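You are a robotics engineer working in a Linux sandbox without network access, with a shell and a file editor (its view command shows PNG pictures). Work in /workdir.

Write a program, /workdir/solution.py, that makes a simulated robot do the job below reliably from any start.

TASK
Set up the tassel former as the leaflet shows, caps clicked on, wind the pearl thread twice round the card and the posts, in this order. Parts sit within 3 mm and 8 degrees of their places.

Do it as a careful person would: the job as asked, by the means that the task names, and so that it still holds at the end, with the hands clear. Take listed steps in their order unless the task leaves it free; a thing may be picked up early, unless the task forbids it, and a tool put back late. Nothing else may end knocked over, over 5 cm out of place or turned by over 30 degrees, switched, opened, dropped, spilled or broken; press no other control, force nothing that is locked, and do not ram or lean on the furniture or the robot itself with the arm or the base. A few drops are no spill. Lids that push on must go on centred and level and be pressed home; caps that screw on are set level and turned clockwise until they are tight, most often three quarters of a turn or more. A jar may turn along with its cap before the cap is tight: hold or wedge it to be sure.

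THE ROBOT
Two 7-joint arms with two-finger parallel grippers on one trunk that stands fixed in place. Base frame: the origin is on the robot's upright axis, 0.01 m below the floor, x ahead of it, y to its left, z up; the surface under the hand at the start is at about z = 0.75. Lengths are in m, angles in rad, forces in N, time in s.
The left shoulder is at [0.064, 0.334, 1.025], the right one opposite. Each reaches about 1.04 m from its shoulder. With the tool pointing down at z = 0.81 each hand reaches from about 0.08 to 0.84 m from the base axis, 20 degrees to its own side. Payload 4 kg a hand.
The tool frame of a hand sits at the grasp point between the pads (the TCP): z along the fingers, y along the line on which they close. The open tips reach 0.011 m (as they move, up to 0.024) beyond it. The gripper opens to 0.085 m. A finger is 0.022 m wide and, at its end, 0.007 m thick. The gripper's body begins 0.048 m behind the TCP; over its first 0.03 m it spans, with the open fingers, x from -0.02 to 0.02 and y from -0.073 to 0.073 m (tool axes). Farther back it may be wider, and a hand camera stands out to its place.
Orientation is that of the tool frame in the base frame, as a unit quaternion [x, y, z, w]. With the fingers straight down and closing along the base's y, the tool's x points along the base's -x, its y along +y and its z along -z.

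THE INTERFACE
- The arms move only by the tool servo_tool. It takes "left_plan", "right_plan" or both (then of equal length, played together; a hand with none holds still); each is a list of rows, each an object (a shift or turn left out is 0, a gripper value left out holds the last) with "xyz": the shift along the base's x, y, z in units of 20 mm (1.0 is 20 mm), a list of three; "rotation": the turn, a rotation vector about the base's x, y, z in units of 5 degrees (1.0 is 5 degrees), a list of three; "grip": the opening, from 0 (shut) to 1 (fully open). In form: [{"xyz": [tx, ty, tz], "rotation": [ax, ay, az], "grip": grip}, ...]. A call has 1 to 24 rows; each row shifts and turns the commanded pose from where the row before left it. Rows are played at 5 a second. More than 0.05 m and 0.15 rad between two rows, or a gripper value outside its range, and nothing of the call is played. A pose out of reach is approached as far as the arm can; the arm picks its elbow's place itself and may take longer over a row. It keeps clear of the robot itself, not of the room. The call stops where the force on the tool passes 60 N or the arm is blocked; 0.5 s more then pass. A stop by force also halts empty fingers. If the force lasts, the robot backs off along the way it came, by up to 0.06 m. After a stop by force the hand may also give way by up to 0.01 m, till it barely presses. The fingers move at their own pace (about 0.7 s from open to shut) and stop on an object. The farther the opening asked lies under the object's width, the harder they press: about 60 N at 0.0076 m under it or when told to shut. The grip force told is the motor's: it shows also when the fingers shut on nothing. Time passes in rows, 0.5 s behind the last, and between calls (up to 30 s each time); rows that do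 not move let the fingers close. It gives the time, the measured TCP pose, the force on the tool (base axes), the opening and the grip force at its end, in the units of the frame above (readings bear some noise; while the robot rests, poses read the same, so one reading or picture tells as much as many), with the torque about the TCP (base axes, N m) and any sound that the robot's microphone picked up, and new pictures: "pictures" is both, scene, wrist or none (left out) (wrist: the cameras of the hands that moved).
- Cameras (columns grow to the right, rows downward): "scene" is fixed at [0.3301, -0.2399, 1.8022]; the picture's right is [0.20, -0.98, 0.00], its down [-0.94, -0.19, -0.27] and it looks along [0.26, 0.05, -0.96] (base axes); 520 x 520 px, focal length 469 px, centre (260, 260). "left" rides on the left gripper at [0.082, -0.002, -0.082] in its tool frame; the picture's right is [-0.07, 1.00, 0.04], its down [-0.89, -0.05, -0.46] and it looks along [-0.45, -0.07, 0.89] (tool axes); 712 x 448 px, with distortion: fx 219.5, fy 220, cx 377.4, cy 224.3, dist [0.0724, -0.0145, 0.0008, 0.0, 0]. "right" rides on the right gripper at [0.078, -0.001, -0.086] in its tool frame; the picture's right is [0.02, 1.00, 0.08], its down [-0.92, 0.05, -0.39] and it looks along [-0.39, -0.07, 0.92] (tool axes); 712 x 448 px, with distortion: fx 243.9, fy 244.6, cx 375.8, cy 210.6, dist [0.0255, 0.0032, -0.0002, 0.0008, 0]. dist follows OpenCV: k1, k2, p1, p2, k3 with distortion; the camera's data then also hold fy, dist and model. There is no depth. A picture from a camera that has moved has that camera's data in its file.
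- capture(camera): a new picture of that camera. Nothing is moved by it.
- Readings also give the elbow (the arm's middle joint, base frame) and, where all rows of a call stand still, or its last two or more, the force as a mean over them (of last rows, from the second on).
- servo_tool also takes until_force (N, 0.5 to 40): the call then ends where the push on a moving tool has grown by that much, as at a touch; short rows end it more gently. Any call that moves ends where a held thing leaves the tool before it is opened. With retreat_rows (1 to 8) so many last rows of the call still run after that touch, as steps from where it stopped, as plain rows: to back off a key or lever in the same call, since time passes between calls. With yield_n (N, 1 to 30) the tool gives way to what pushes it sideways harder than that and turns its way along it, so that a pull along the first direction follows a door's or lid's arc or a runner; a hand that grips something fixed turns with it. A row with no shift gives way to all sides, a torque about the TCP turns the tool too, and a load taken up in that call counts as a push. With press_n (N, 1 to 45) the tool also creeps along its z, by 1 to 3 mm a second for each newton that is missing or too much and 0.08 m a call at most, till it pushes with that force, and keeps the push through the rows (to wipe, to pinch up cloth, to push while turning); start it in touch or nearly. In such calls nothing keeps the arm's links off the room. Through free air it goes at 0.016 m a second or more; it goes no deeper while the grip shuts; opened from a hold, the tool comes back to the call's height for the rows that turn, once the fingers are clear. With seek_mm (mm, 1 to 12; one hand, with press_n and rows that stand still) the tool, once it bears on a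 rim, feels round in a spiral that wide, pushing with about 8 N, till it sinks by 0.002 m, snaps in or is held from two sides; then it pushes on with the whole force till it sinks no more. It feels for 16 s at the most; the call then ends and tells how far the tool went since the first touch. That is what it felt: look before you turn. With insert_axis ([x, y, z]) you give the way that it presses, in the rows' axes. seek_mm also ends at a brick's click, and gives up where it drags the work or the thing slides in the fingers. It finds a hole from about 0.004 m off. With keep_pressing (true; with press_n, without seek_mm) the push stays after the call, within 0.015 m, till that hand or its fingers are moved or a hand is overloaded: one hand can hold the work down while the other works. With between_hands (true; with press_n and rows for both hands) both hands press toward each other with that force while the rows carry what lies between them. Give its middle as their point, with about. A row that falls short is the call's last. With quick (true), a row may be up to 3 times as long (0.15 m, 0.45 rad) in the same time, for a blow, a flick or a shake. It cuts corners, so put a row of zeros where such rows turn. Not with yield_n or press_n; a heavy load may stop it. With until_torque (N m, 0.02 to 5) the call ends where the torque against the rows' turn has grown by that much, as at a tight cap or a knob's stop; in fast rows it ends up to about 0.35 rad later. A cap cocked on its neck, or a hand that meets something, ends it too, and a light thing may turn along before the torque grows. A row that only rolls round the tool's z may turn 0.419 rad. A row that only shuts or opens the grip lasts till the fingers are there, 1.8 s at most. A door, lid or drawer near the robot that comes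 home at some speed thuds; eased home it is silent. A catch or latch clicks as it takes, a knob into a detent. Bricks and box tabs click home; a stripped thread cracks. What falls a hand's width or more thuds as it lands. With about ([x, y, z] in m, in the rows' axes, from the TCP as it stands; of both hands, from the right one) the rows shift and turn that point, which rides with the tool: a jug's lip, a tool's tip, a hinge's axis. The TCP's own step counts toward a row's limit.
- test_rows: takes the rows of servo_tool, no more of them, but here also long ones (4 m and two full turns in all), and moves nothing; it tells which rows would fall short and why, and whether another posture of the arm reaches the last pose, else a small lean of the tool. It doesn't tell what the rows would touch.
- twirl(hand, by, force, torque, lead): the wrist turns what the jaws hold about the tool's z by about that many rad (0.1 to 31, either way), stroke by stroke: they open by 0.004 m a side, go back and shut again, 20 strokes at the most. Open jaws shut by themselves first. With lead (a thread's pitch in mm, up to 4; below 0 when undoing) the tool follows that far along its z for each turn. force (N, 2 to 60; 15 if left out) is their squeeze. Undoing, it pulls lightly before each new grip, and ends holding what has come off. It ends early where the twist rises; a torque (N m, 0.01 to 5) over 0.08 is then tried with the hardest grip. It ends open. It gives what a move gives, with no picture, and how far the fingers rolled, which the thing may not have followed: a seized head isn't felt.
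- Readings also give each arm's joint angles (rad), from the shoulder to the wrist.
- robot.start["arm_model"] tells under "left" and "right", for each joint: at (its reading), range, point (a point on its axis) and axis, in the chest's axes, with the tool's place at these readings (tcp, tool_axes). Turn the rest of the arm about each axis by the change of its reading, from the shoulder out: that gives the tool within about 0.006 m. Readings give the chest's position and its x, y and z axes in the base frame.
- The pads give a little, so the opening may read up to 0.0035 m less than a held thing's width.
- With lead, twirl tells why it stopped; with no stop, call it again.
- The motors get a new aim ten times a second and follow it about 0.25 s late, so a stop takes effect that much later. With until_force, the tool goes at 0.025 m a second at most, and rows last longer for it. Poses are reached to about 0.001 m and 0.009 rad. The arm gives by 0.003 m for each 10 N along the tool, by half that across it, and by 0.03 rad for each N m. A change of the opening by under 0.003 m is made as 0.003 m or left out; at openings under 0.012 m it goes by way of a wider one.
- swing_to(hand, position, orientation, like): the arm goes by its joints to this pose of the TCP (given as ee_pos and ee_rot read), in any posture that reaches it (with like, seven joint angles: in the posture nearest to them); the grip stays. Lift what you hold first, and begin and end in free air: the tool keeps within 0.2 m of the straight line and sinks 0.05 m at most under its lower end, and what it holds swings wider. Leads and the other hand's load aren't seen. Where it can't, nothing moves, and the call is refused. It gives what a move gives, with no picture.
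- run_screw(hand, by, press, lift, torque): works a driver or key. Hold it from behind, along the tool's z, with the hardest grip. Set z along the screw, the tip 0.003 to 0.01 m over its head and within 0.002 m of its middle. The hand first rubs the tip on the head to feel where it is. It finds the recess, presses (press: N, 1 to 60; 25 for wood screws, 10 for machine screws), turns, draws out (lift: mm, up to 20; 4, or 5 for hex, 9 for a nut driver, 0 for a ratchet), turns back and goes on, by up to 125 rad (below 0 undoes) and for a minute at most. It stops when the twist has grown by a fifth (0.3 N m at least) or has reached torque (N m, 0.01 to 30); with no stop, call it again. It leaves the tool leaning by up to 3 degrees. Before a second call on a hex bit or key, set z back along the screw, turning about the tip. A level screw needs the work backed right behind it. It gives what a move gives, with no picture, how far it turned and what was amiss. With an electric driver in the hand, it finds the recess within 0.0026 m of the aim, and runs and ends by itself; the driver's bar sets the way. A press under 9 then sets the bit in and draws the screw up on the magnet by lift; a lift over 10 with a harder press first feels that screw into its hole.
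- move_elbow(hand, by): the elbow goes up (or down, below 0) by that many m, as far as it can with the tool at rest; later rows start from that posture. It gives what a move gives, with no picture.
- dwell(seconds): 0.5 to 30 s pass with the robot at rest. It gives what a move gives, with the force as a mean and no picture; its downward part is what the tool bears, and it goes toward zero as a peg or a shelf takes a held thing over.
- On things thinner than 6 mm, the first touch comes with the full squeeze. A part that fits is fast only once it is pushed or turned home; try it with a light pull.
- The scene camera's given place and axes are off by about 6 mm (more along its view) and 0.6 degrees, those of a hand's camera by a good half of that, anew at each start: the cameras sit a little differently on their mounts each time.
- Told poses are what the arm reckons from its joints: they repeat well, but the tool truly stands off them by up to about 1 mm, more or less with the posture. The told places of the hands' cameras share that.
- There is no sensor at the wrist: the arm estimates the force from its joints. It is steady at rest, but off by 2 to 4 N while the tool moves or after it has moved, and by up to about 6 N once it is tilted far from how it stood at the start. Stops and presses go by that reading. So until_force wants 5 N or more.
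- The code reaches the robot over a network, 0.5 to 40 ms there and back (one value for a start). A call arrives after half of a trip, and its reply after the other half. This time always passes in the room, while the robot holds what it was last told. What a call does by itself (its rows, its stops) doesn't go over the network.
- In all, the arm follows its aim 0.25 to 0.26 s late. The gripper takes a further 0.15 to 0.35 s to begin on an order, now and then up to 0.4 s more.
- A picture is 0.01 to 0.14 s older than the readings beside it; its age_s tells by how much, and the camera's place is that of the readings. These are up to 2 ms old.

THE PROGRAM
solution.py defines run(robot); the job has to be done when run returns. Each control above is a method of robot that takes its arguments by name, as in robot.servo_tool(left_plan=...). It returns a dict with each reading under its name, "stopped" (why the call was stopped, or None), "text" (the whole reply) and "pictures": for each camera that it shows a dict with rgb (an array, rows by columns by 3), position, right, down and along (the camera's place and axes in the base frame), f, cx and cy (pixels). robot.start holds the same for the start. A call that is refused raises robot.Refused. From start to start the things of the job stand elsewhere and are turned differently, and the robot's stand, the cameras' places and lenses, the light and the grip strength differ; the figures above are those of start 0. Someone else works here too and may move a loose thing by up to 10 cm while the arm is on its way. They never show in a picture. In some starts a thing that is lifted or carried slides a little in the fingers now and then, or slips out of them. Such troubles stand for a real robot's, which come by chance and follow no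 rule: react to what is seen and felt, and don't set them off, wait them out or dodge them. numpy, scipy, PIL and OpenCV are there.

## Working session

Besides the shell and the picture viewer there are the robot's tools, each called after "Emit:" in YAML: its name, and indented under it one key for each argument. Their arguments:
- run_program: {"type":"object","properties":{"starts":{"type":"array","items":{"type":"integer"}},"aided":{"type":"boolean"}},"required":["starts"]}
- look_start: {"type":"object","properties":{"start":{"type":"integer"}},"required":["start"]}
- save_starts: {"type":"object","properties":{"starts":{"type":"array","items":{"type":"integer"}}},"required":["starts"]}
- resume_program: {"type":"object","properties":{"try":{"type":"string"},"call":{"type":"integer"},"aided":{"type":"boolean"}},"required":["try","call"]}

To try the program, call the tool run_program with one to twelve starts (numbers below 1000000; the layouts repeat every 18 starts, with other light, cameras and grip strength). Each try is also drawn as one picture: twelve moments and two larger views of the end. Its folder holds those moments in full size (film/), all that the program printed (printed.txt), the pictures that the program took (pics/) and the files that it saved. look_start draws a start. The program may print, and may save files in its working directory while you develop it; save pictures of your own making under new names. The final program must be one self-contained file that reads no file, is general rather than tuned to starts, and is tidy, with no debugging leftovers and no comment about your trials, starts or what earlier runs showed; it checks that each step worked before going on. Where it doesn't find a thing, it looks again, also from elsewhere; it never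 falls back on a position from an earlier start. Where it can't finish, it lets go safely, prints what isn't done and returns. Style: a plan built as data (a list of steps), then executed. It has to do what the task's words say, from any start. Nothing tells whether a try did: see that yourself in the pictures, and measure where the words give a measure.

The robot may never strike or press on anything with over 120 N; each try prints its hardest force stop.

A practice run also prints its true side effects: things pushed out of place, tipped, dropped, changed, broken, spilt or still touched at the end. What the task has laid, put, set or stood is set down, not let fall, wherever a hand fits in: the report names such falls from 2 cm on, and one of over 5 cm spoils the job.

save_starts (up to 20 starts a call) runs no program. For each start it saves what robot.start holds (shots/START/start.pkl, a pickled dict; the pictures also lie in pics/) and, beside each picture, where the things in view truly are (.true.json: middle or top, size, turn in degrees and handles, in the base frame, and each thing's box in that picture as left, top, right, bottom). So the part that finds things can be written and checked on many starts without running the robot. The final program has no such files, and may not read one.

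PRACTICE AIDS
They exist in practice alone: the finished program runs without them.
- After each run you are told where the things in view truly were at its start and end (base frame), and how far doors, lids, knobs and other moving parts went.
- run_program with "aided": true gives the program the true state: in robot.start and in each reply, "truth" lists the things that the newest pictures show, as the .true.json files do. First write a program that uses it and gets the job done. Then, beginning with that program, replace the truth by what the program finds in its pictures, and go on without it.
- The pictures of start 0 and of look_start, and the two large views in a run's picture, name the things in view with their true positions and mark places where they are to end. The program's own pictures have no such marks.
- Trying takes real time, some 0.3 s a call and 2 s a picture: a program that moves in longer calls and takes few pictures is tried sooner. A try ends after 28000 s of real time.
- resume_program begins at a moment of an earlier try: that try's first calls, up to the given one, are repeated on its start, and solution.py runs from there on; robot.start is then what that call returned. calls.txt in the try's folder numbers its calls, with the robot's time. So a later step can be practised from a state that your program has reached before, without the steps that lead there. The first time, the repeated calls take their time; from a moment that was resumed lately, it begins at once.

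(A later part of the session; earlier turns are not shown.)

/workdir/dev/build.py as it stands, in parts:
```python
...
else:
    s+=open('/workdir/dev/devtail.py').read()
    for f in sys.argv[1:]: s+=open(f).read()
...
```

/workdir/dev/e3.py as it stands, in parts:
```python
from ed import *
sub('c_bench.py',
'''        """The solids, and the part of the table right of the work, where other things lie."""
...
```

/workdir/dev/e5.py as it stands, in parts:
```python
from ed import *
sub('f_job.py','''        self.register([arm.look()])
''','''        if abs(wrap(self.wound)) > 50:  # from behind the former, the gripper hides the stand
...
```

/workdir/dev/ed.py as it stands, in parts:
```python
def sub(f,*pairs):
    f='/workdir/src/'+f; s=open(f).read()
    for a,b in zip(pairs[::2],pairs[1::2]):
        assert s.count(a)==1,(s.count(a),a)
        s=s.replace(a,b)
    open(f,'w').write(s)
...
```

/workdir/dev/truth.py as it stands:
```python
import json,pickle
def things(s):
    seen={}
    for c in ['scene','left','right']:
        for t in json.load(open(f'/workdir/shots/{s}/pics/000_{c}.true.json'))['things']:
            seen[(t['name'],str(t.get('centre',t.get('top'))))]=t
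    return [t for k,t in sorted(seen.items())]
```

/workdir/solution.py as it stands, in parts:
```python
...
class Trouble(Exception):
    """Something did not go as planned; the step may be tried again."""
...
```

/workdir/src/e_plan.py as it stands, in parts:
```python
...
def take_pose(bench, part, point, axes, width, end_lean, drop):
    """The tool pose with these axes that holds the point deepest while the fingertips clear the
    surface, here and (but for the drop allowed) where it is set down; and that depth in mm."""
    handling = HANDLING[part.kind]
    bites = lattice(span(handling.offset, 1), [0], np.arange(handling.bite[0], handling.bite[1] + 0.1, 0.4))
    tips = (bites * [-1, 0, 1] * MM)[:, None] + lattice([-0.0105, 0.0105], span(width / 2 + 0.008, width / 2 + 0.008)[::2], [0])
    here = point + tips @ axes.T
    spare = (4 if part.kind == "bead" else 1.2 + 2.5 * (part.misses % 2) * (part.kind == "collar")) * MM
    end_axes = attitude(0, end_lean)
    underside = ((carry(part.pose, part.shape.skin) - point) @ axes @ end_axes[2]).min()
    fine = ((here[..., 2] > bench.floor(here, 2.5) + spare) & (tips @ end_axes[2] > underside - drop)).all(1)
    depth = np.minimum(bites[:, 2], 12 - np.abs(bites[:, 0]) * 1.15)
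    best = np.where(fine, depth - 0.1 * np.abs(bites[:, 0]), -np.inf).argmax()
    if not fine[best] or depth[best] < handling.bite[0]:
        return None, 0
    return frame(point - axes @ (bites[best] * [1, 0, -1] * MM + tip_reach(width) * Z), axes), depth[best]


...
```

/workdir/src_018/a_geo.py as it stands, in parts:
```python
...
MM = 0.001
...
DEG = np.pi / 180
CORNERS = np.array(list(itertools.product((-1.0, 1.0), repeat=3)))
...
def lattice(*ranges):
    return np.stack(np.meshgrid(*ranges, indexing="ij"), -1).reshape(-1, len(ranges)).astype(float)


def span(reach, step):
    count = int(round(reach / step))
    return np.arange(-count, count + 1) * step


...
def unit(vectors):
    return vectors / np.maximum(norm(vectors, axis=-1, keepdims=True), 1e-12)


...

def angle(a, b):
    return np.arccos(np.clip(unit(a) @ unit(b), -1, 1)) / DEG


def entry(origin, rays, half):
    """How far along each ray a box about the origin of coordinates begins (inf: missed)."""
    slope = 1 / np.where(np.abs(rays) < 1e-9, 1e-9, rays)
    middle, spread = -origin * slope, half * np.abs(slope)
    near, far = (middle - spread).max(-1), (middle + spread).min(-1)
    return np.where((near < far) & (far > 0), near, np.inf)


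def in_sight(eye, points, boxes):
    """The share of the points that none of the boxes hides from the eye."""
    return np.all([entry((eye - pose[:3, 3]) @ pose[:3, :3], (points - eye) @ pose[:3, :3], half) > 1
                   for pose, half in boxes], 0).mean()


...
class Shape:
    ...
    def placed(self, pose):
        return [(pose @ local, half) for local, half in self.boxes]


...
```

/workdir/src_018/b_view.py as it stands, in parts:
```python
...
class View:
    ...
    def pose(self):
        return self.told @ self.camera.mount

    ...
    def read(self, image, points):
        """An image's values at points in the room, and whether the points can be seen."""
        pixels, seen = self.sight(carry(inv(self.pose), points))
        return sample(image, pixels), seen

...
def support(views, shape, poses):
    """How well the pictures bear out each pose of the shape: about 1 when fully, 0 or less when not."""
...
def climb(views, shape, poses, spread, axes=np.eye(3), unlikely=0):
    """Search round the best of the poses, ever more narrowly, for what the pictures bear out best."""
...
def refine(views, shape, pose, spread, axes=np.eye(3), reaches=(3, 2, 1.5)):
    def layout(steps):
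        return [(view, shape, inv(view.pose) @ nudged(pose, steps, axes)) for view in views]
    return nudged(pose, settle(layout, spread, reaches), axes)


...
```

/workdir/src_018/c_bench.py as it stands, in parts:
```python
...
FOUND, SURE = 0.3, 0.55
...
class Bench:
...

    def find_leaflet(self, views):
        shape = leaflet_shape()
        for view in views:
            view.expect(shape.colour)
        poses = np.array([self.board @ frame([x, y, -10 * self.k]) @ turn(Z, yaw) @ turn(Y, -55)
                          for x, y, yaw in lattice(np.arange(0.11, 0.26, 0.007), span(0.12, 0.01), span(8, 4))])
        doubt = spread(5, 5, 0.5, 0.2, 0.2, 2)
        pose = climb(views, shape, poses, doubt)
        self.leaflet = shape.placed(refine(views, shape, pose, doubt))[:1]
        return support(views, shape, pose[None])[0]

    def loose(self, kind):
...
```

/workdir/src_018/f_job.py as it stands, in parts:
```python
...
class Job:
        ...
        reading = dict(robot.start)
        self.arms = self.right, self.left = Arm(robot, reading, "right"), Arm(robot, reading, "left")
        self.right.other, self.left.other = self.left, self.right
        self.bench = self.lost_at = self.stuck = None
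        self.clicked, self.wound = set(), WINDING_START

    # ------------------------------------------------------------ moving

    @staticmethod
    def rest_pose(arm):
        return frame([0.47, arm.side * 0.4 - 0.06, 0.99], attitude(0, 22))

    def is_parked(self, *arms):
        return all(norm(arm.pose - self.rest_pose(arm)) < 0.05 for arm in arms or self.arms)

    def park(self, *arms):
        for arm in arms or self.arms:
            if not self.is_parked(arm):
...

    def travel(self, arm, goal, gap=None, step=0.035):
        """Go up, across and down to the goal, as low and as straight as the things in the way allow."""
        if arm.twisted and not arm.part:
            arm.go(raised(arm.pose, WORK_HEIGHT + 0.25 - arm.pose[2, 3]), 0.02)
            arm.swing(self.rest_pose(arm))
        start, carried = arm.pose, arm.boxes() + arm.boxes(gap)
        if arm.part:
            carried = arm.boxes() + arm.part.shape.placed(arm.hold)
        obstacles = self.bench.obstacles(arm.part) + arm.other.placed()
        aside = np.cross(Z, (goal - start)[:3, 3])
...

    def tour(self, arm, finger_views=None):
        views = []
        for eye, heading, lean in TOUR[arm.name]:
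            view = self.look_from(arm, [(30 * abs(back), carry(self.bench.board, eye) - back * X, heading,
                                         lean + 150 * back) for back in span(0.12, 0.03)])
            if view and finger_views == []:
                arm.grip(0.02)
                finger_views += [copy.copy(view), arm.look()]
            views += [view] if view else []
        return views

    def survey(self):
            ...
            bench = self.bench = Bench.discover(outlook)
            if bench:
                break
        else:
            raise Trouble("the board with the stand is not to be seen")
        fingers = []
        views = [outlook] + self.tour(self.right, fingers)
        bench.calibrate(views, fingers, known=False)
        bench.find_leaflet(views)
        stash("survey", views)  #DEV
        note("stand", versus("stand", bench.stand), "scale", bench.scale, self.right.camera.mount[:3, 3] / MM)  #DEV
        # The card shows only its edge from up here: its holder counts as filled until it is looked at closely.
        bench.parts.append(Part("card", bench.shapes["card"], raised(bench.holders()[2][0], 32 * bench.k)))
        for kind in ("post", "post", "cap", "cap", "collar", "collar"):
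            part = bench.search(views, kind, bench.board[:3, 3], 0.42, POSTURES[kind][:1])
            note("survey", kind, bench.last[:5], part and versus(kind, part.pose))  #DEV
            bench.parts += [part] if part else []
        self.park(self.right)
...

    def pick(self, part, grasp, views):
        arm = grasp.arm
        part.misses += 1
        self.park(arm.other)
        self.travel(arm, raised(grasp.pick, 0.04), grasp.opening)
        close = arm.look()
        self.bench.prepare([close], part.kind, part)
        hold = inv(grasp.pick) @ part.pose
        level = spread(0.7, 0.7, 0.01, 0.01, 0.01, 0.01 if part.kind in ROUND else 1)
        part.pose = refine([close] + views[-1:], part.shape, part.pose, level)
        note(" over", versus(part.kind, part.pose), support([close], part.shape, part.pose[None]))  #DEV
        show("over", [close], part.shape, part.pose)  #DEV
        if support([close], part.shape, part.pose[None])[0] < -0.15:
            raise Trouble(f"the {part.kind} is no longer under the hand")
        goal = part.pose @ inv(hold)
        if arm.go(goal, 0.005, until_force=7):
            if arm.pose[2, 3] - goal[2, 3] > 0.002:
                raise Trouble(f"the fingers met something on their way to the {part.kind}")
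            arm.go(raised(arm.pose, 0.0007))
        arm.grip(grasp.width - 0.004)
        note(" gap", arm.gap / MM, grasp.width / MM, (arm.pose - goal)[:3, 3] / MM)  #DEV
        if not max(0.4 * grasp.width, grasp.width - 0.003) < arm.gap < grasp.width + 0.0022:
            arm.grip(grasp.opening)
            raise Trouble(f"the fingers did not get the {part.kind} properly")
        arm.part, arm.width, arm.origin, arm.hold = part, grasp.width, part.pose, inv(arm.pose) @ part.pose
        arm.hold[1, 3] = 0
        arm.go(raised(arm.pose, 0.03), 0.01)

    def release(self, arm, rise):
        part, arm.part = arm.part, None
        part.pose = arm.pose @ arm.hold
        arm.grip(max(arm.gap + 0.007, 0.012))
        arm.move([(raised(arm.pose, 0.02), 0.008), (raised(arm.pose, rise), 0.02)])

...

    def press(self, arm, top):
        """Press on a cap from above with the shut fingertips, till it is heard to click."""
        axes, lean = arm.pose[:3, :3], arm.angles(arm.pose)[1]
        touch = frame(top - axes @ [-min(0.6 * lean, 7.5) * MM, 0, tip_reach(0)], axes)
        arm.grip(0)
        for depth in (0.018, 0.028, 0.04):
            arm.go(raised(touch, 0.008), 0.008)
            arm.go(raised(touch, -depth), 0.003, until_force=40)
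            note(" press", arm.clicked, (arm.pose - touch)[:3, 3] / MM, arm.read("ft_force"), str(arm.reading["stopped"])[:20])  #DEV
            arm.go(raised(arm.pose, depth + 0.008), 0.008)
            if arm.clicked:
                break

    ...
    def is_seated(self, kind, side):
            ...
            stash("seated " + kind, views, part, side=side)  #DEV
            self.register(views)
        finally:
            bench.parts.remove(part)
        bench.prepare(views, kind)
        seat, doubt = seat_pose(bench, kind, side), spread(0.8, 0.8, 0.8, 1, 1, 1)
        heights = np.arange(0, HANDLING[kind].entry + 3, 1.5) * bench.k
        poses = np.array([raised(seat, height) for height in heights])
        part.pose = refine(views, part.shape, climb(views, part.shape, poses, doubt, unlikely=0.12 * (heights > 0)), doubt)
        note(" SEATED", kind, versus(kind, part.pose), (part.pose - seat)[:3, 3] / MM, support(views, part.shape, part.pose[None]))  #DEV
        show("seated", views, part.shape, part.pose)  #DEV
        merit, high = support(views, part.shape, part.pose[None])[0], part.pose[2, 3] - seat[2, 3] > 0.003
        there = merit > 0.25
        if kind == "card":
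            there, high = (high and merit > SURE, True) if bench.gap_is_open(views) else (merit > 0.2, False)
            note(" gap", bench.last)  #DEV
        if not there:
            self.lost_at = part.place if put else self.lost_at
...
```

```bash
cd /workdir/dev; python3 - <<'E'
from ed import *
import re
sub('a_geo.py','''def angle(a, b):
    return np.arccos(np.clip(unit(a) @ unit(b), -1, 1)) / DEG


''','',
'def entry(origin','def ray_length(origin',
'middle, spread = -origin','middle, extent = -origin','(middle - spread).max(-1), (middle + spread).min(-1)','(middle - extent).max(-1), (middle + extent).min(-1)',
'np.all([entry(','np.all([ray_length(')
p='/workdir/src/b_view.py'; s=open(p).read(); s=re.sub(r'\bspread\b','doubt',s).replace(' entry(',' ray_length('); open(p,'w').write(s)
A='''
def angle(a, b):
    return np.arccos(np.clip(unit(a) @ unit(b), -1, 1)) / DEG
'''
s=open('devtail.py').read(); open('devtail.py','w').write(A+s)
s=open('off.py').read(); open('off.py','w').write(s+A)
sub('c_bench.py','''        self.leaflet = shape.placed(refine(views, shape, pose, doubt))[:1]
        return support(views, shape, pose[None])[0]
''','''        self.leaflet = shape.placed(refine(views, shape, pose, doubt))[:1]
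        return support(views, shape, pose[None])[0] > FOUND / 2
''','''    def find_leaflet(self, views):
''','''    def find_leaflet(self, views):
        """Note where the leaflet leans, so that the hands keep off it. Tells whether it was seen."""
''')
sub('e_plan.py','''    tips = (bites * [-1, 0, 1] * MM)[:, None] + lattice([-0.0105, 0.0105], span(width / 2 + 0.008, width / 2 + 0.008)[::2], [0])
''','''    tips = (bites * [-1, 0, 1] * MM)[:, None] + CORNERS[::2] * [0.0105, width / 2 + 0.008, 0]
''')
sub('f_job.py','''        bench.find_leaflet(views)
''','''        if not bench.find_leaflet(views):
            raise Trouble("the leaflet is not to be seen")
''','''        part.pose = refine(views, part.shape, climb(views, part.shape, poses, doubt, unlikely=0.12 * (heights > 0)), doubt)
''','''        rough = climb(views, part.shape, poses, doubt, unlikely=0.12 * (heights > 0))
        part.pose = refine(views, part.shape, rough, doubt)
''','    def release(self, arm, rise):','    @staticmethod\n    def release(arm, rise):','    def press(self, arm, top):','    @staticmethod\n    def press(arm, top):',
'''    def pick(self, part, grasp, views):
''','''    def pick(self, part, grasp, views):
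        """Take the part, after a last look at it from just above, and lift it a little."""
''',
'''    def tour(self, arm, finger_views=None):
''','''    def tour(self, arm, finger_views=None):
        """Pictures of this arm's half of the work; a list given is filled with pictures of the fingers."""
''',
'''    def travel(self, arm, goal, gap=None, step=0.035):
''','''    def travel(self, arm, goal, gap=None, step=0.035):
''')
E
grep -n "angle" mock.py | head -3; python3 build.py final; python3 unused.py; awk 'length>120{print FNR": "length}' ../solution.py; python3 build.py; (python3 mock.py 3 | tail -3) ; cat devtail.py | head -70
```

```text
9:        s.start=pickle.load(open(f'/workdir/shots/{start}/start.pkl','rb')); s.q={h:np.array(s.start[h+'_joint angles']) for h in('left','right')}; s.gap=dict(left=.085,right=.085)
14:            p,R,P,A=kin.fk(h,q); r.update({h+'_ee_pos':p,h+'_ee_rot':Rotation.from_matrix(R).as_quat(),h+'_elbow':P[3],h+'_joint angles':q,h+'_finger_gap':s.gap[h],h+'_ft_force':np.zeros(3)})
64:        if verbose==2: print('  look',a.name,carry(a.pose,a.eye)-b.stand[:3,3],a.angles(a.pose),a.read('joint angles'))
unused def run
unused def __init__
unused def __init__
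unused def __init__
unused def __init__
unused def __init__
unused def __init__
unused def __init__
attrs set()
find the things: the leaflet is not to be seen
Not done: find the things; right post in its socket; left post in its socket; collar on the right post; collar on the left post; card in the grooves; cap clicked on the right post; cap clicked on the left post; thread wound twice round the finished former
3 calls 91 elbows 18 rows 656 low elbow 1.10 near 0.27 [] dq [0.17 0.17 0.17] 2

def angle(a, b):
    return np.arccos(np.clip(unit(a) @ unit(b), -1, 1)) / DEG


# ---- development only ----
import pickle as _pk, time as _time, traceback as _tb, builtins as _bi
_S = dict(n=0, truth={}, clock=0, f=None, rec=[], ims=[], t0=_time.time())
_NAMES = dict(post='grooved post', collar='post collar', card='laminate former card', cap='red post cap', bead='teal end bead', reel='reel holder', stand='winding stand', board='maroon winding board')
def _fmt(a):
    if isinstance(a, (float, np.floating)): return '%.2f' % a if abs(a) < 2 else '%.1f' % a
    if isinstance(a, (list, tuple, np.ndarray)): return '[' + ' '.join(map(_fmt, a)) + ']'
    return str(a)
def note(*a):
    if _S['f'] is None: _S['f'] = open('log.txt', 'w')
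    _S['f'].write('#%d ' % _S['n'] + ' '.join(map(_fmt, a)) + '\n'); _S['f'].flush()
def print(*a):
    note('!!', *a); _bi.print(*a)
def versus(kind, pose):
    ts = _S['truth'].get(_NAMES[kind])
    if not ts: return '-'
    n, ts = ts
    p = pose[:3, 3] + (kind == 'post') * 0.0043 * pose[:3, 2]
    t = min(ts, key=lambda t: norm(p - t['centre'])); c = np.array(t['centre'])
    if kind in ('stand', 'reel'): c[2] = t['foot_top_z'][0]
    return '<%.1f %.1f %.1f y%.0f t%.0f/%d%s>' % (*(p - c) * 1000, wrap(bearing(pose[:3, 1]) - t['yaw'], 180) * (kind not in ('cap', 'bead', 'reel')), angle(pose[:3, 2], Z), t['tilt'], '' if n == _S['n'] else ' old')
def show(tag, views, shape, pose, N=200, lift=0):
    for v in views:
        im = (255 * (np.clip(v.rgb - BLACK, 0, 255) / 255.) ** 0.7).astype(np.uint8)
        c = carry(inv(v.pose), pose[:3, 3] + lift * Z); r = max(0.03, 1.25 * np.abs(shape.skin).max()) * v.camera.focal[0] / max(c[2], 0.02); k = N / 2 / r; o = v.camera.project(c)[0] - r
        im = cv2.warpAffine(im, np.array([[k, 0, -o[0] * k], [0, k, -o[1] * k]]), (N, N), flags=cv2.INTER_CUBIC)
        px, n, l = outline(v, shape, (inv(v.pose) @ pose)[None])
        for (a, b), w in zip((px[0] - o) * k, l[0]):
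            if w > 0 and not lift: cv2.line(im, tuple(((a * .75 + b * .25) * 16).astype(int)), tuple(((a * .25 + b * .75) * 16).astype(int)), (0, 255, 255), 1, cv2.LINE_AA, 4)
        cv2.putText(im, '%d %s' % (_S['n'], tag), (2, 12), 0, 0.42, (255, 255, 0)); _S['ims'].append((_S['n'], tag, im))
class _Rec:
    def __init__(s, robot):
        s.r = robot; s.Refused = robot.Refused; s.start = s.keep('start', {}, robot.start)
    def keep(s, name, kw, r):
        r = dict(r); d = {}
        for t in r.get('truth') or []:
            if 'centre' in t and 'tilt' in t: d.setdefault(t['name'], []).append(t)
        if r.get('pictures'): _S['truth'].update({k: (_S['n'], v) for k, v in d.items()})
        q = dict(r); q['pictures'] = {c: {k: v for k, v in p.items() if k != 'rgb'} for c, p in (r.get('pictures') or {}).items()}
        _S['rec'].append((name, kw, q)); r.pop('truth', None); _S['clock'] = r.get('clock', _S['clock'])
        if r.get('heard') or (r.get('stopped') and 'until_force' not in kw): note('   heard/stop', r.get('heard'), str(r.get('stopped'))[:60])
        return r
    def __getattr__(s, name):
        def f(**kw):
            _S['n'] += 1
            return s.keep(name, kw, getattr(s.r, name)(**kw))
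        return f
_run, _init, _look = run, Job.__init__, Arm.look
def _init2(job, robot):
    _init(job, robot); _S['job'] = job; _S['stash'] = []
def _look2(arm):
    v = _look(arm); v.n, v.name = _S['n'], arm.name; return v
Job.__init__, Arm.look = _init2, _look2
def stash(tag, views=(), part=None, **more):
    job = _S['job']; b = job.bench
    if b is None: return
    ix = lambda p: b.parts.index(p) if p in b.parts else None
    _S['stash'].append(copy.deepcopy(dict(n=_S['n'], tag=tag, more=more, part=ix(part), truth=_S['truth'],
        bench={k: v for k, v in vars(b).items() if k not in ('shapes', 'parts')}, parts=[{k: v for k, v in vars(p).items() if k != 'shape'} for p in b.parts],
        job={k: v for k, v in vars(job).items() if k not in ('arms', 'left', 'right', 'bench')},
        views=[dict(n=v.n, name=v.name, told=v.told, robot_boxes=v.robot_boxes, tool=v.tool, gap=v.gap) for v in views],
        arms={a.name: dict(part=ix(a.part), hold=a.hold, width=a.width, cam={k: getattr(a.camera, k) for k in ('mount', 'white', 'felt')}) for a in job.arms})))
def run(robot):
    try: _run(_Rec(robot))
    except Exception: print(_tb.format_exc()[-700:])
```

```bash
cd /workdir/dev; grep -n "find_leaflet" mock.py | cut -c1-250
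```

```text
60:    Bench.discover=classmethod(lambda c,v:b); Bench.calibrate=Bench.find_leaflet=Bench.prepare=Bench.search=Job.register=Job.measure_hold=nop
```

Emit:
run_program:
  starts: [50,121,122,123,124,125,126,127,128,129,130,131]
  aided: true

```text
start 50: the program ran to its end; ended at 826 s after 351 calls; force stops 0; side effects: none; picture: runs/019_start50/film.png
truly, at the start (base frame, m): grooved post middle [0.681, -0.345, 0.809], turned 92.0 degrees; post collar middle [0.565, -0.015, 0.758], turned -175.0 degrees; grooved post middle [0.694, -0.411, 0.809], turned 84.0 degrees; post collar middle [0.581, 0.073, 0.748], turned -63.0 degrees; laminate former card middle [0.629, -0.374, 0.79], turned -96.0 degrees; red post cap middle [0.531, -0.463, 0.751], turned 135.0 degrees; red post cap middle [0.504, -0.152, 0.751], turned 145.0 degrees; pearl thread middle [0.786, 0.216, 0.748]; card top [0.668, -0.176, 0.826], turned 90.0 degrees; teal end bead middle [0.628, 0.144, 0.751], turned -165.0 degrees; maroon winding board middle [0.649, -0.216, 0.756], turned -96.0 degrees
truly, at the end (base frame, m): grooved post middle [0.668, -0.232, 0.824], turned 90.0 degrees; post collar middle [0.669, -0.176, 0.792], turned 90.0 degrees; grooved post middle [0.668, -0.176, 0.824], turned 89.0 degrees; post collar middle [0.668, -0.232, 0.792], turned -91.0 degrees; laminate former card middle [0.668, -0.204, 0.835], turned -90.0 degrees; red post cap middle [0.668, -0.232, 0.882], turned -139.0 degrees; red post cap middle [0.668, -0.177, 0.882], turned 93.0 degrees; pearl thread middle [0.737, -0.095, 0.776]; card top [0.668, -0.176, 0.826], turned 90.0 degrees; teal end bead middle [0.613, -0.292, 0.759], turned -121.0 degrees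; maroon winding board middle [0.649, -0.216, 0.756], turned -96.0 degrees; pink kurti middle [0.61, -0.748, 0.774], its own corners (two of the hem, then the upper outer ends) [[0.614, -0.669, 0.744], [0.614, -0.742, 0.744], [0.507, -0.786, 0.744], [0.692, -0.702, 0.744]], the middle of its top edge [0.578, -0.829, 0.747], 20% lying open; winding stand middle [0.668, -0.204, 0.769], turned -90.0 degrees
The former is set up and the thread is wound twice round it.

start 121: the program ran to its end; ended at 698 s after 301 calls; force stops 0; side effects: none; picture: runs/019_start121/film.png
truly, at the start (base frame, m): grooved post middle [0.76, -0.289, 0.816], turned 92.0 degrees; post collar middle [0.549, -0.053, 0.758], turned 48.0 degrees; grooved post middle [0.738, -0.36, 0.816], turned 93.0 degrees; post collar middle [0.59, -0.201, 0.762], turned 51.0 degrees; laminate former card middle [0.69, -0.324, 0.796], turned -88.0 degrees; red post cap middle [0.663, -0.268, 0.765], turned -108.0 degrees; red post cap middle [0.562, -0.308, 0.756], turned -57.0 degrees; pearl thread middle [0.813, 0.227, 0.751]; card top [0.672, -0.117, 0.833], turned 99.0 degrees; winding stand middle [0.677, -0.146, 0.774], turned -81.0 degrees; teal end bead middle [0.663, 0.279, 0.756], turned 108.0 degrees; maroon winding board middle [0.688, -0.16, 0.76], turned -88.0 degrees; brass bush middle [0.801, 0.059, 1.405], turned -88.0 degrees; brass bush middle [0.803, 0.004, 1.405], turned -88.0 degrees; black spacer middle [0.799, 0.119, 1.41], turned -88.0 degrees; brass bush middle [0.804, -0.051, 1.405], turned -88.0 degrees
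truly, at the end (base frame, m): grooved post middle [0.672, -0.118, 0.831], turned 99.0 degrees; post collar middle [0.672, -0.118, 0.798], turned -81.0 degrees; grooved post middle [0.682, -0.174, 0.831], turned 99.0 degrees; post collar middle [0.681, -0.175, 0.798], turned 99.0 degrees; laminate former card middle [0.677, -0.146, 0.842], turned -81.0 degrees; red post cap middle [0.682, -0.174, 0.891], turned -113.0 degrees; red post cap middle [0.672, -0.118, 0.891], turned 39.0 degrees; pearl thread middle [0.739, -0.05, 0.781]; card top [0.672, -0.117, 0.833], turned 99.0 degrees; teal end bead middle [0.644, -0.252, 0.765], turned -15.0 degrees; pink kurti middle [0.724, -0.692, 0.779], its own corners (two of the hem, then the upper outer ends) [[0.717, -0.613, 0.748], [0.727, -0.685, 0.748], [0.627, -0.744, 0.748], [0.799, -0.635, 0.748]], the middle of its top edge [0.703, -0.777, 0.752], 20% lying open; winding stand middle [0.677, -0.146, 0.774], turned -81.0 degrees; maroon winding board middle [0.688, -0.16, 0.76], turned -88.0 degrees
The former is set up and the thread is wound twice round it.

start 122: the program ran to its end; ended at 768 s after 320 calls; force stops 0; side effects: none; picture: runs/019_start122/film.png
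truly, at the start (base frame, m): grooved post middle [0.681, -0.345, 0.809], turned 92.0 degrees; post collar middle [0.565, -0.015, 0.758], turned -175.0 degrees; grooved post middle [0.694, -0.412, 0.809], turned 84.0 degrees; post collar middle [0.581, 0.072, 0.748], turned -63.0 degrees; laminate former card middle [0.629, -0.374, 0.79], turned -96.0 degrees; red post cap middle [0.531, -0.463, 0.751], turned 135.0 degrees; red post cap middle [0.507, -0.152, 0.751], turned 147.0 degrees; pearl thread middle [0.786, 0.215, 0.748]; card top [0.668, -0.176, 0.826], turned 90.0 degrees; teal end bead middle [0.628, 0.142, 0.751], turned -149.0 degrees; maroon winding board middle [0.649, -0.216, 0.756], turned -96.0 degrees; winding stand middle [0.668, -0.204, 0.769], turned -90.0 degrees
truly, at the end (base frame, m): grooved post middle [0.668, -0.232, 0.824], turned 90.0 degrees; post collar middle [0.669, -0.177, 0.792], turned 90.0 degrees; grooved post middle [0.668, -0.176, 0.824], turned 90.0 degrees; post collar middle [0.668, -0.233, 0.792], turned -90.0 degrees; laminate former card middle [0.668, -0.204, 0.835], turned -90.0 degrees; red post cap middle [0.668, -0.231, 0.882], turned 152.0 degrees; red post cap middle [0.668, -0.177, 0.882], turned 96.0 degrees; pearl thread middle [0.741, -0.086, 0.776]; card top [0.668, -0.176, 0.826], turned 90.0 degrees; teal end bead middle [0.638, -0.297, 0.76], turned -128.0 degrees; pink kurti middle [0.61, -0.749, 0.774], its own corners (two of the hem, then the upper outer ends) [[0.614, -0.669, 0.744], [0.614, -0.742, 0.744], [0.507, -0.787, 0.744], [0.692, -0.702, 0.744]], the middle of its top edge [0.578, -0.829, 0.747], 20% lying open; maroon winding board middle [0.649, -0.216, 0.756], turned -96.0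 degrees; winding stand middle [0.668, -0.204, 0.769], turned -90.0 degrees
The former is set up and the thread is wound twice round it.

start 123: the program ran to its end; ended at 728 s after 320 calls; force stops 0; side effects: none; picture: runs/019_start123/film.png
truly, at the start (base frame, m): grooved post middle [0.707, -0.294, 0.797], turned 85.0 degrees; post collar middle [0.567, -0.184, 0.746], turned -21.0 degrees; grooved post middle [0.726, -0.365, 0.797], turned 83.0 degrees; post collar middle [0.596, -0.051, 0.746], turned 117.0 degrees; laminate former card middle [0.661, -0.328, 0.778], turned -97.0 degrees; red post cap middle [0.53, -0.336, 0.74], turned -169.0 degrees; red post cap middle [0.531, -0.266, 0.74], turned -168.0 degrees; pearl thread middle [0.78, 0.222, 0.736]; card top [0.701, -0.159, 0.814], turned 69.0 degrees; winding stand middle [0.691, -0.185, 0.758], turned -111.0 degrees; maroon winding board middle [0.682, -0.171, 0.744], turned -97.0 degrees
truly, at the end (base frame, m): grooved post middle [0.681, -0.211, 0.812], turned 69.0 degrees; post collar middle [0.701, -0.16, 0.78], turned -111.0 degrees; grooved post middle [0.7, -0.16, 0.812], turned 69.0 degrees; post collar middle [0.681, -0.211, 0.78], turned 69.0 degrees; laminate former card middle [0.69, -0.185, 0.823], turned -110.0 degrees; red post cap middle [0.681, -0.211, 0.87], turned -92.0 degrees; red post cap middle [0.7, -0.16, 0.87], turned -169.0 degrees; pearl thread middle [0.73, -0.062, 0.765]; card top [0.701, -0.159, 0.814], turned 69.0 degrees; teal end bead middle [0.663, -0.267, 0.75], turned 65.0 degrees; pink kurti middle [0.64, -0.703, 0.763], its own corners (two of the hem, then the upper outer ends) [[0.645, -0.624, 0.733], [0.645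, -0.697, 0.733], [0.537, -0.741, 0.732], [0.723, -0.657, 0.732]], the middle of its top edge [0.608, -0.784, 0.736], 20% lying open; winding stand middle [0.691, -0.185, 0.758], turned -111.0 degrees; maroon winding board middle [0.681, -0.171, 0.744], turned -97.0 degrees
cap clicked on the right post: the cap is no longer under the hand
The former is set up and the thread is wound twice round it.

start 124: the program ran to its end; ended at 720 s after 301 calls; force stops 0; side effects: none; picture: runs/019_start124/film.png
truly, at the start (base frame, m): grooved post middle [0.688, -0.286, 0.805], turned 90.0 degrees; post collar middle [0.638, 0.111, 0.745], turned 19.0 degrees; grooved post middle [0.668, -0.36, 0.805], turned 99.0 degrees; post collar middle [0.573, -0.012, 0.755], turned -80.0 degrees; laminate former card middle [0.619, -0.317, 0.786], turned -90.0 degrees; red post cap middle [0.529, -0.19, 0.757], turned 109.0 degrees; red post cap middle [0.549, -0.08, 0.757], turned 136.0 degrees; pearl thread middle [0.75, 0.294, 0.743]; card top [0.633, -0.108, 0.822], turned 86.0 degrees; winding stand middle [0.631, -0.136, 0.766], turned -94.0 degrees; maroon winding board middle [0.623, -0.16, 0.753], turned -90.0 degrees
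truly, at the end (base frame, m): grooved post middle [0.629, -0.163, 0.82], turned 86.0 degrees; post collar middle [0.633, -0.108, 0.788], turned -95.0 degrees; grooved post middle [0.633, -0.108, 0.82], turned 86.0 degrees; post collar middle [0.629, -0.163, 0.788], turned -95.0 degrees; laminate former card middle [0.631, -0.135, 0.831], turned -94.0 degrees; red post cap middle [0.633, -0.108, 0.878], turned 122.0 degrees; red post cap middle [0.629, -0.162, 0.878], turned 179.0 degrees; pearl thread middle [0.705, -0.028, 0.774]; card top [0.633, -0.108, 0.822], turned 86.0 degrees; teal end bead middle [0.593, -0.228, 0.757], turned 50.0 degrees; pink kurti middle [0.637, -0.698, 0.771], its own corners (two of the hem, then the upper outer ends) [[0.631, -0.619, 0.741], [0.64, -0.691, 0.741], [0.539, -0.748, 0.741], [0.713, -0.643, 0.741]], the middle of its top edge [0.614, -0.783, 0.745], 20% lying open; maroon winding board middle [0.623, -0.16, 0.753], turned -90.0 degrees; winding stand middle [0.631, -0.136, 0.766], turned -94.0 degrees
The former is set up and the thread is wound twice round it.

start 125: the program ran to its end; ended at 684 s after 291 calls; force stops 0; side effects: none; picture: runs/019_start125/film.png
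truly, at the start (base frame, m): grooved post middle [0.773, -0.236, 0.801], turned 112.0 degrees; post collar middle [0.521, -0.017, 0.741], turned 61.0 degrees; grooved post middle [0.761, -0.316, 0.801], turned 96.0 degrees; post collar middle [0.539, -0.325, 0.741], turned -34.0 degrees; laminate former card middle [0.69, -0.294, 0.782], turned -84.0 degrees; red post cap middle [0.684, -0.417, 0.744], turned -123.0 degrees; red post cap middle [0.764, -0.382, 0.744], turned 176.0 degrees; pearl thread middle [0.777, 0.331, 0.739]; card top [0.661, -0.122, 0.817], turned 110.0 degrees; winding stand middle [0.67, -0.148, 0.761], turned -70.0 degrees; maroon winding board middle [0.677, -0.139, 0.748], turned -84.0 degrees
truly, at the end (base frame, m): grooved post middle [0.661, -0.122, 0.815], turned 110.0 degrees; post collar middle [0.661, -0.122, 0.784], turned 110.0 degrees; grooved post middle [0.68, -0.173, 0.816], turned 110.0 degrees; post collar middle [0.679, -0.173, 0.784], turned -70.0 degrees; laminate former card middle [0.67, -0.147, 0.826], turned -69.0 degrees; red post cap middle [0.68, -0.172, 0.872], turned -74.0 degrees; red post cap middle [0.661, -0.122, 0.872], turned -160.0 degrees; pearl thread middle [0.728, -0.024, 0.77]; card top [0.661, -0.122, 0.817], turned 110.0 degrees; teal end bead middle [0.651, -0.254, 0.754], turned -30.0 degrees; pink kurti middle [0.715, -0.659, 0.767], its own corners (two of the hem, then the upper outer ends) [[0.706, -0.58, 0.737], [0.718, -0.652, 0.737], [0.62, -0.713, 0.737], [0.789, -0.6, 0.737]], the middle of its top edge [0.697, -0.744, 0.74], 20% lying open; winding stand middle [0.67, -0.148, 0.761], turned -70.0 degrees
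The former is set up and the thread is wound twice round it.

start 126: the program ran to its end; ended at 786 s after 328 calls; force stops 0; side effects: none; picture: runs/019_start126/film.png
truly, at the start (base frame, m): grooved post middle [0.647, -0.35, 0.815], turned 81.0 degrees; post collar middle [0.522, -0.25, 0.764], turned 148.0 degrees; grooved post middle [0.676, -0.425, 0.815], turned 94.0 degrees; post collar middle [0.496, -0.068, 0.764], turned -169.0 degrees; laminate former card middle [0.606, -0.401, 0.796], turned -86.0 degrees; red post cap middle [0.508, -0.388, 0.767], turned 145.0 degrees; red post cap middle [0.648, -0.517, 0.758], turned 19.0 degrees; pearl thread middle [0.758, 0.2, 0.753]; card top [0.619, -0.221, 0.831], turned 92.0 degrees; maroon winding board middle [0.598, -0.245, 0.763], turned -86.0 degrees; winding stand middle [0.62, -0.249, 0.776], turned -88.0 degrees
truly, at the end (base frame, m): grooved post middle [0.621, -0.276, 0.83], turned 92.0 degrees; post collar middle [0.621, -0.276, 0.798], turned 92.0 degrees; grooved post middle [0.619, -0.221, 0.83], turned 92.0 degrees; post collar middle [0.62, -0.221, 0.798], turned 92.0 degrees; laminate former card middle [0.62, -0.248, 0.84], turned -88.0 degrees; red post cap middle [0.621, -0.275, 0.887], turned -146.0 degrees; red post cap middle [0.619, -0.222, 0.887], turned 65.0 degrees; pearl thread middle [0.672, -0.129, 0.781]; card top [0.619, -0.221, 0.831], turned 92.0 degrees; teal end bead middle [0.609, -0.339, 0.768], turned 30.0 degrees; winding stand middle [0.62, -0.249, 0.776], turned -88.0 degrees; maroon winding board middle [0.598, -0.245, 0.763], turned -86.0 degrees; pink kurti middle [0.605, -0.777, 0.781], its own corners (two of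 the hem, then the upper outer ends) [[0.605, -0.697, 0.751], [0.609, -0.77, 0.751], [0.504, -0.82, 0.751], [0.685, -0.726, 0.751]], the middle of its top edge [0.578, -0.859, 0.755], 20% lying open; former leaflet middle [0.853, -0.283, 0.882], turned -93.0 degrees
collar on the left post: the collar is no longer under the hand
The former is set up and the thread is wound twice round it.

start 127: the program ran to its end; ended at 757 s after 317 calls; force stops 0; side effects: none; picture: runs/019_start127/film.png
truly, at the start (base frame, m): grooved post middle [0.658, -0.304, 0.817], turned 89.0 degrees; post collar middle [0.469, -0.103, 0.762], turned -141.0 degrees; grooved post middle [0.657, -0.365, 0.817], turned 89.0 degrees; post collar middle [0.498, -0.017, 0.765], turned -135.0 degrees; laminate former card middle [0.588, -0.334, 0.797], turned -91.0 degrees; red post cap middle [0.494, -0.185, 0.768], turned 175.0 degrees; red post cap middle [0.689, -0.389, 0.768], turned 150.0 degrees; pearl thread middle [0.681, 0.241, 0.754]; card top [0.62, -0.15, 0.834], turned 75.0 degrees; brass bush middle [0.716, 0.039, 1.408], turned -91.0 degrees; black spacer middle [0.717, 0.099, 1.413], turned -91.0 degrees; brass bush middle [0.715, -0.016, 1.408], turned -91.0 degrees; yellow thumb nut middle [0.711, -0.381, 1.407], turned 89.0 degrees; winding stand middle [0.613, -0.177, 0.776], turned -105.0 degrees; yellow thumb nut middle [0.711, -0.321, 1.407], turned 89.0 degrees; maroon winding board middle [0.593, -0.174, 0.763], turned -91.0 degrees
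truly, at the end (base frame, m): grooved post middle [0.606, -0.204, 0.832], turned 75.0 degrees; post collar middle [0.62, -0.15, 0.799], turned 75.0 degrees; grooved post middle [0.62, -0.15, 0.832], turned 75.0 degrees; post collar middle [0.605, -0.205, 0.799], turned -105.0 degrees; laminate former card middle [0.612, -0.177, 0.843], turned -105.0 degrees; red post cap middle [0.606, -0.204, 0.891], turned -105.0 degrees; red post cap middle [0.62, -0.151, 0.89], turned -130.0 degrees; pearl thread middle [0.646, -0.056, 0.783]; card top [0.62, -0.15, 0.834], turned 75.0 degrees; teal end bead middle [0.549, -0.265, 0.767], turned -170.0 degrees; pink kurti middle [0.606, -0.708, 0.782], its own corners (two of the hem, then the upper outer ends) [[0.602, -0.628, 0.751], [0.61, -0.701, 0.751], [0.507, -0.756, 0.751], [0.683, -0.654, 0.751]], the middle of its top edge [0.582, -0.791, 0.755], 20% lying open; winding stand middle [0.613, -0.177, 0.776], turned -105.0 degrees; maroon winding board middle [0.593, -0.174, 0.763], turned -91.0 degrees; reel holder middle [0.812, 0.184, 0.773], turned -83.0 degrees
The former is set up and the thread is wound twice round it.

start 128: the program ran to its end; ended at 748 s after 325 calls; force stops 0; side effects: none; picture: runs/019_start128/film.png
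truly, at the start (base frame, m): grooved post middle [0.673, -0.264, 0.8], turned 86.0 degrees; post collar middle [0.58, 0.04, 0.749], turned 84.0 degrees; grooved post middle [0.669, -0.325, 0.8], turned 86.0 degrees; post collar middle [0.487, -0.022, 0.739], turned -68.0 degrees; laminate former card middle [0.602, -0.29, 0.781], turned -94.0 degrees; red post cap middle [0.531, -0.11, 0.751], turned 33.0 degrees; red post cap middle [0.525, -0.412, 0.742], turned 81.0 degrees; pearl thread middle [0.761, 0.244, 0.737]; card top [0.631, -0.083, 0.817], turned 79.0 degrees; pink kurti middle [0.599, -0.666, 0.765], its own corners (two of the hem, then the upper outer ends) [[0.599, -0.586, 0.735], [0.603, -0.659, 0.735], [0.497, -0.708, 0.735], [0.679, -0.616, 0.735]], the middle of its top edge [0.57, -0.748, 0.739], 20% lying open; winding stand middle [0.625, -0.11, 0.76], turned -101.0 degrees; maroon winding board middle [0.616, -0.133, 0.747], turned -94.0 degrees
truly, at the end (base frame, m): grooved post middle [0.62, -0.137, 0.815], turned 79.0 degrees; post collar middle [0.62, -0.138, 0.783], turned 79.0 degrees; grooved post middle [0.631, -0.083, 0.815], turned 79.0 degrees; post collar middle [0.631, -0.083, 0.783], turned -101.0 degrees; laminate former card middle [0.625, -0.11, 0.826], turned -100.0 degrees; red post cap middle [0.62, -0.137, 0.873], turned 65.0 degrees; red post cap middle [0.63, -0.083, 0.873], turned 50.0 degrees; pearl thread middle [0.704, -0.025, 0.767]; card top [0.631, -0.083, 0.817], turned 79.0 degrees; pink kurti middle [0.599, -0.666, 0.765], its own corners (two of the hem, then the upper outer ends) [[0.599, -0.586, 0.735], [0.603, -0.659, 0.735], [0.497, -0.708, 0.735], [0.679, -0.616, 0.735]], the middle of its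 top edge [0.57, -0.748, 0.739], 20% lying open; teal end bead middle [0.589, -0.21, 0.751], turned -27.0 degrees; maroon winding board middle [0.616, -0.133, 0.747], turned -94.0 degrees
cap clicked on the left post: the cap is no longer under the hand
The former is set up and the thread is wound twice round it.

start 129: the program ran to its end; ended at 793 s after 326 calls; force stops 0; side effects: none; picture: runs/019_start129/film.png
truly, at the start (base frame, m): grooved post middle [0.669, -0.257, 0.801], turned 85.0 degrees; post collar middle [0.499, 0.167, 0.739], turned 23.0 degrees; grooved post middle [0.684, -0.296, 0.801], turned 92.0 degrees; post collar middle [0.515, -0.059, 0.749], turned 172.0 degrees; laminate former card middle [0.612, -0.268, 0.781], turned -88.0 degrees; red post cap middle [0.629, -0.348, 0.742], turned -136.0 degrees; red post cap middle [0.538, -0.332, 0.751], turned 15.0 degrees; pearl thread middle [0.704, 0.316, 0.737]; card top [0.613, -0.091, 0.817], turned 94.0 degrees; pink kurti middle [0.65, -0.64, 0.765], its own corners (two of the hem, then the upper outer ends) [[0.642, -0.561, 0.735], [0.653, -0.632, 0.735], [0.554, -0.693, 0.734], [0.725, -0.582, 0.734]], the middle of its top edge [0.631, -0.724, 0.738], 20% lying open; winding stand middle [0.615, -0.119, 0.76], turned -86.0 degrees; maroon winding board middle [0.609, -0.108, 0.747], turned -88.0 degrees; teal end bead middle [0.617, 0.376, 0.743], turned 97.0 degrees
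truly, at the end (base frame, m): grooved post middle [0.618, -0.147, 0.816], turned 94.0 degrees; post collar middle [0.617, -0.147, 0.783], turned -86.0 degrees; grooved post middle [0.613, -0.091, 0.816], turned 95.0 degrees; post collar middle [0.614, -0.091, 0.783], turned 94.0 degrees; laminate former card middle [0.615, -0.119, 0.827], turned -85.0 degrees; red post cap middle [0.613, -0.091, 0.875], turned -132.0 degrees; red post cap middle [0.618, -0.147, 0.875], turned 76.0 degrees; pearl thread middle [0.685, -0.01, 0.767]; card top [0.613, -0.091, 0.817], turned 94.0 degrees; pink kurti middle [0.65, -0.64, 0.765], its own corners (two of the hem, then the upper outer ends) [[0.642, -0.561, 0.735], [0.653, -0.632, 0.735], [0.554, -0.693, 0.734], [0.725, -0.582, 0.734]], the middle of its top edge [0.631, -0.724, 0.738], 20% lying open; teal end bead middle [0.596, -0.214, 0.75], turned 172.0 degrees; reel holder middle [0.812, 0.24, 0.756], turned -92.0 degrees; winding stand middle [0.616, -0.119, 0.76], turned -86.0 degrees
collar on the right post: the collar is no longer under the hand
The former is set up and the thread is wound twice round it.

start 130: the program ran to its end; ended at 637 s after 275 calls; force stops 0; side effects: none; picture: runs/019_start130/film.png
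truly, at the start (base frame, m): grooved post middle [0.78, -0.223, 0.81], turned 94.0 degrees; post collar middle [0.668, 0.103, 0.756], turned 102.0 degrees; grooved post middle [0.763, -0.299, 0.81], turned 77.0 degrees; post collar middle [0.619, -0.188, 0.756], turned -172.0 degrees; laminate former card middle [0.711, -0.261, 0.79], turned -86.0 degrees; red post cap middle [0.568, -0.143, 0.749], turned -53.0 degrees; red post cap middle [0.638, -0.115, 0.759], turned -67.0 degrees; pearl thread middle [0.779, 0.268, 0.744]; card top [0.707, -0.051, 0.827], turned 108.0 degrees; teal end bead middle [0.671, 0.353, 0.75], turned 85.0 degrees; winding stand middle [0.716, -0.079, 0.768], turned -72.0 degrees; maroon winding board middle [0.701, -0.096, 0.754], turned -86.0 degrees
truly, at the end (base frame, m): grooved post middle [0.726, -0.106, 0.825], turned 108.0 degrees; post collar middle [0.725, -0.106, 0.792], turned 108.0 degrees; grooved post middle [0.708, -0.051, 0.825], turned 108.0 degrees; post collar middle [0.708, -0.051, 0.792], turned 108.0 degrees; laminate former card middle [0.716, -0.079, 0.837], turned -72.0 degrees; red post cap middle [0.726, -0.106, 0.886], turned 8.0 degrees; red post cap middle [0.708, -0.052, 0.886], turned 11.0 degrees; pearl thread middle [0.77, 0.021, 0.774]; card top [0.707, -0.051, 0.827], turned 108.0 degrees; pink kurti middle [0.761, -0.626, 0.772], its own corners (two of the hem, then the upper outer ends) [[0.751, -0.548, 0.742], [0.765, -0.619, 0.742], [0.667, -0.683, 0.741], [0.834, -0.566, 0.741]], the middle of its top edge [0.745, -0.712, 0.745], 20% lying open; teal end bead middle [0.697, -0.183, 0.758], turned -1.0 degrees
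The former is set up and the thread is wound twice round it.

start 131: the program ran to its end; ended at 665 s after 284 calls; force stops 0; side effects: none; picture: runs/019_start131/film.png
truly, at the start (base frame, m): grooved post middle [0.721, -0.301, 0.814], turned 102.0 degrees; post collar middle [0.572, 0.047, 0.759], turned 112.0 degrees; grooved post middle [0.685, -0.402, 0.814], turned 84.0 degrees; post collar middle [0.586, -0.015, 0.761], turned -67.0 degrees; laminate former card middle [0.643, -0.354, 0.794], turned -97.0 degrees; red post cap middle [0.528, -0.463, 0.754], turned 84.0 degrees; red post cap middle [0.546, -0.073, 0.754], turned 60.0 degrees; pearl thread middle [0.913, 0.178, 0.748]; card top [0.688, -0.172, 0.831], turned 73.0 degrees; winding stand middle [0.679, -0.2, 0.772], turned -107.0 degrees; maroon winding board middle [0.665, -0.191, 0.759], turned -97.0 degrees; pink kurti middle [0.622, -0.722, 0.777], its own corners (two of the hem, then the upper outer ends) [[0.627, -0.643, 0.746], [0.627, -0.716, 0.746], [0.519, -0.76, 0.746], [0.705, -0.677, 0.746]], the middle of its top edge [0.59, -0.803, 0.75], 20% lying open
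truly, at the end (base frame, m): grooved post middle [0.671, -0.227, 0.83], turned 73.0 degrees; post collar middle [0.688, -0.172, 0.796], turned 73.0 degrees; grooved post middle [0.688, -0.172, 0.83], turned 73.0 degrees; post collar middle [0.67, -0.228, 0.796], turned -108.0 degrees; laminate former card middle [0.679, -0.2, 0.841], turned -107.0 degrees; red post cap middle [0.671, -0.227, 0.89], turned 141.0 degrees; red post cap middle [0.688, -0.172, 0.89], turned 142.0 degrees; pearl thread middle [0.761, -0.1, 0.779]; card top [0.688, -0.172, 0.831], turned 73.0 degrees; teal end bead middle [0.643, -0.293, 0.764], turned -30.0 degrees; pink kurti middle [0.622, -0.722, 0.777], its own corners (two of the hem, then the upper outer ends) [[0.627, -0.643, 0.746], [0.627, -0.716, 0.746], [0.519, -0.76, 0.746], [0.705, -0.677, 0.746]], the middle of its top edge [0.59, -0.803, 0.75], 20% lying open; winding stand middle [0.679, -0.2, 0.772], turned -107.0 degrees; maroon winding board middle [0.665, -0.191, 0.759], turned -97.0 degrees
The former is set up and the thread is wound twice round it.
```

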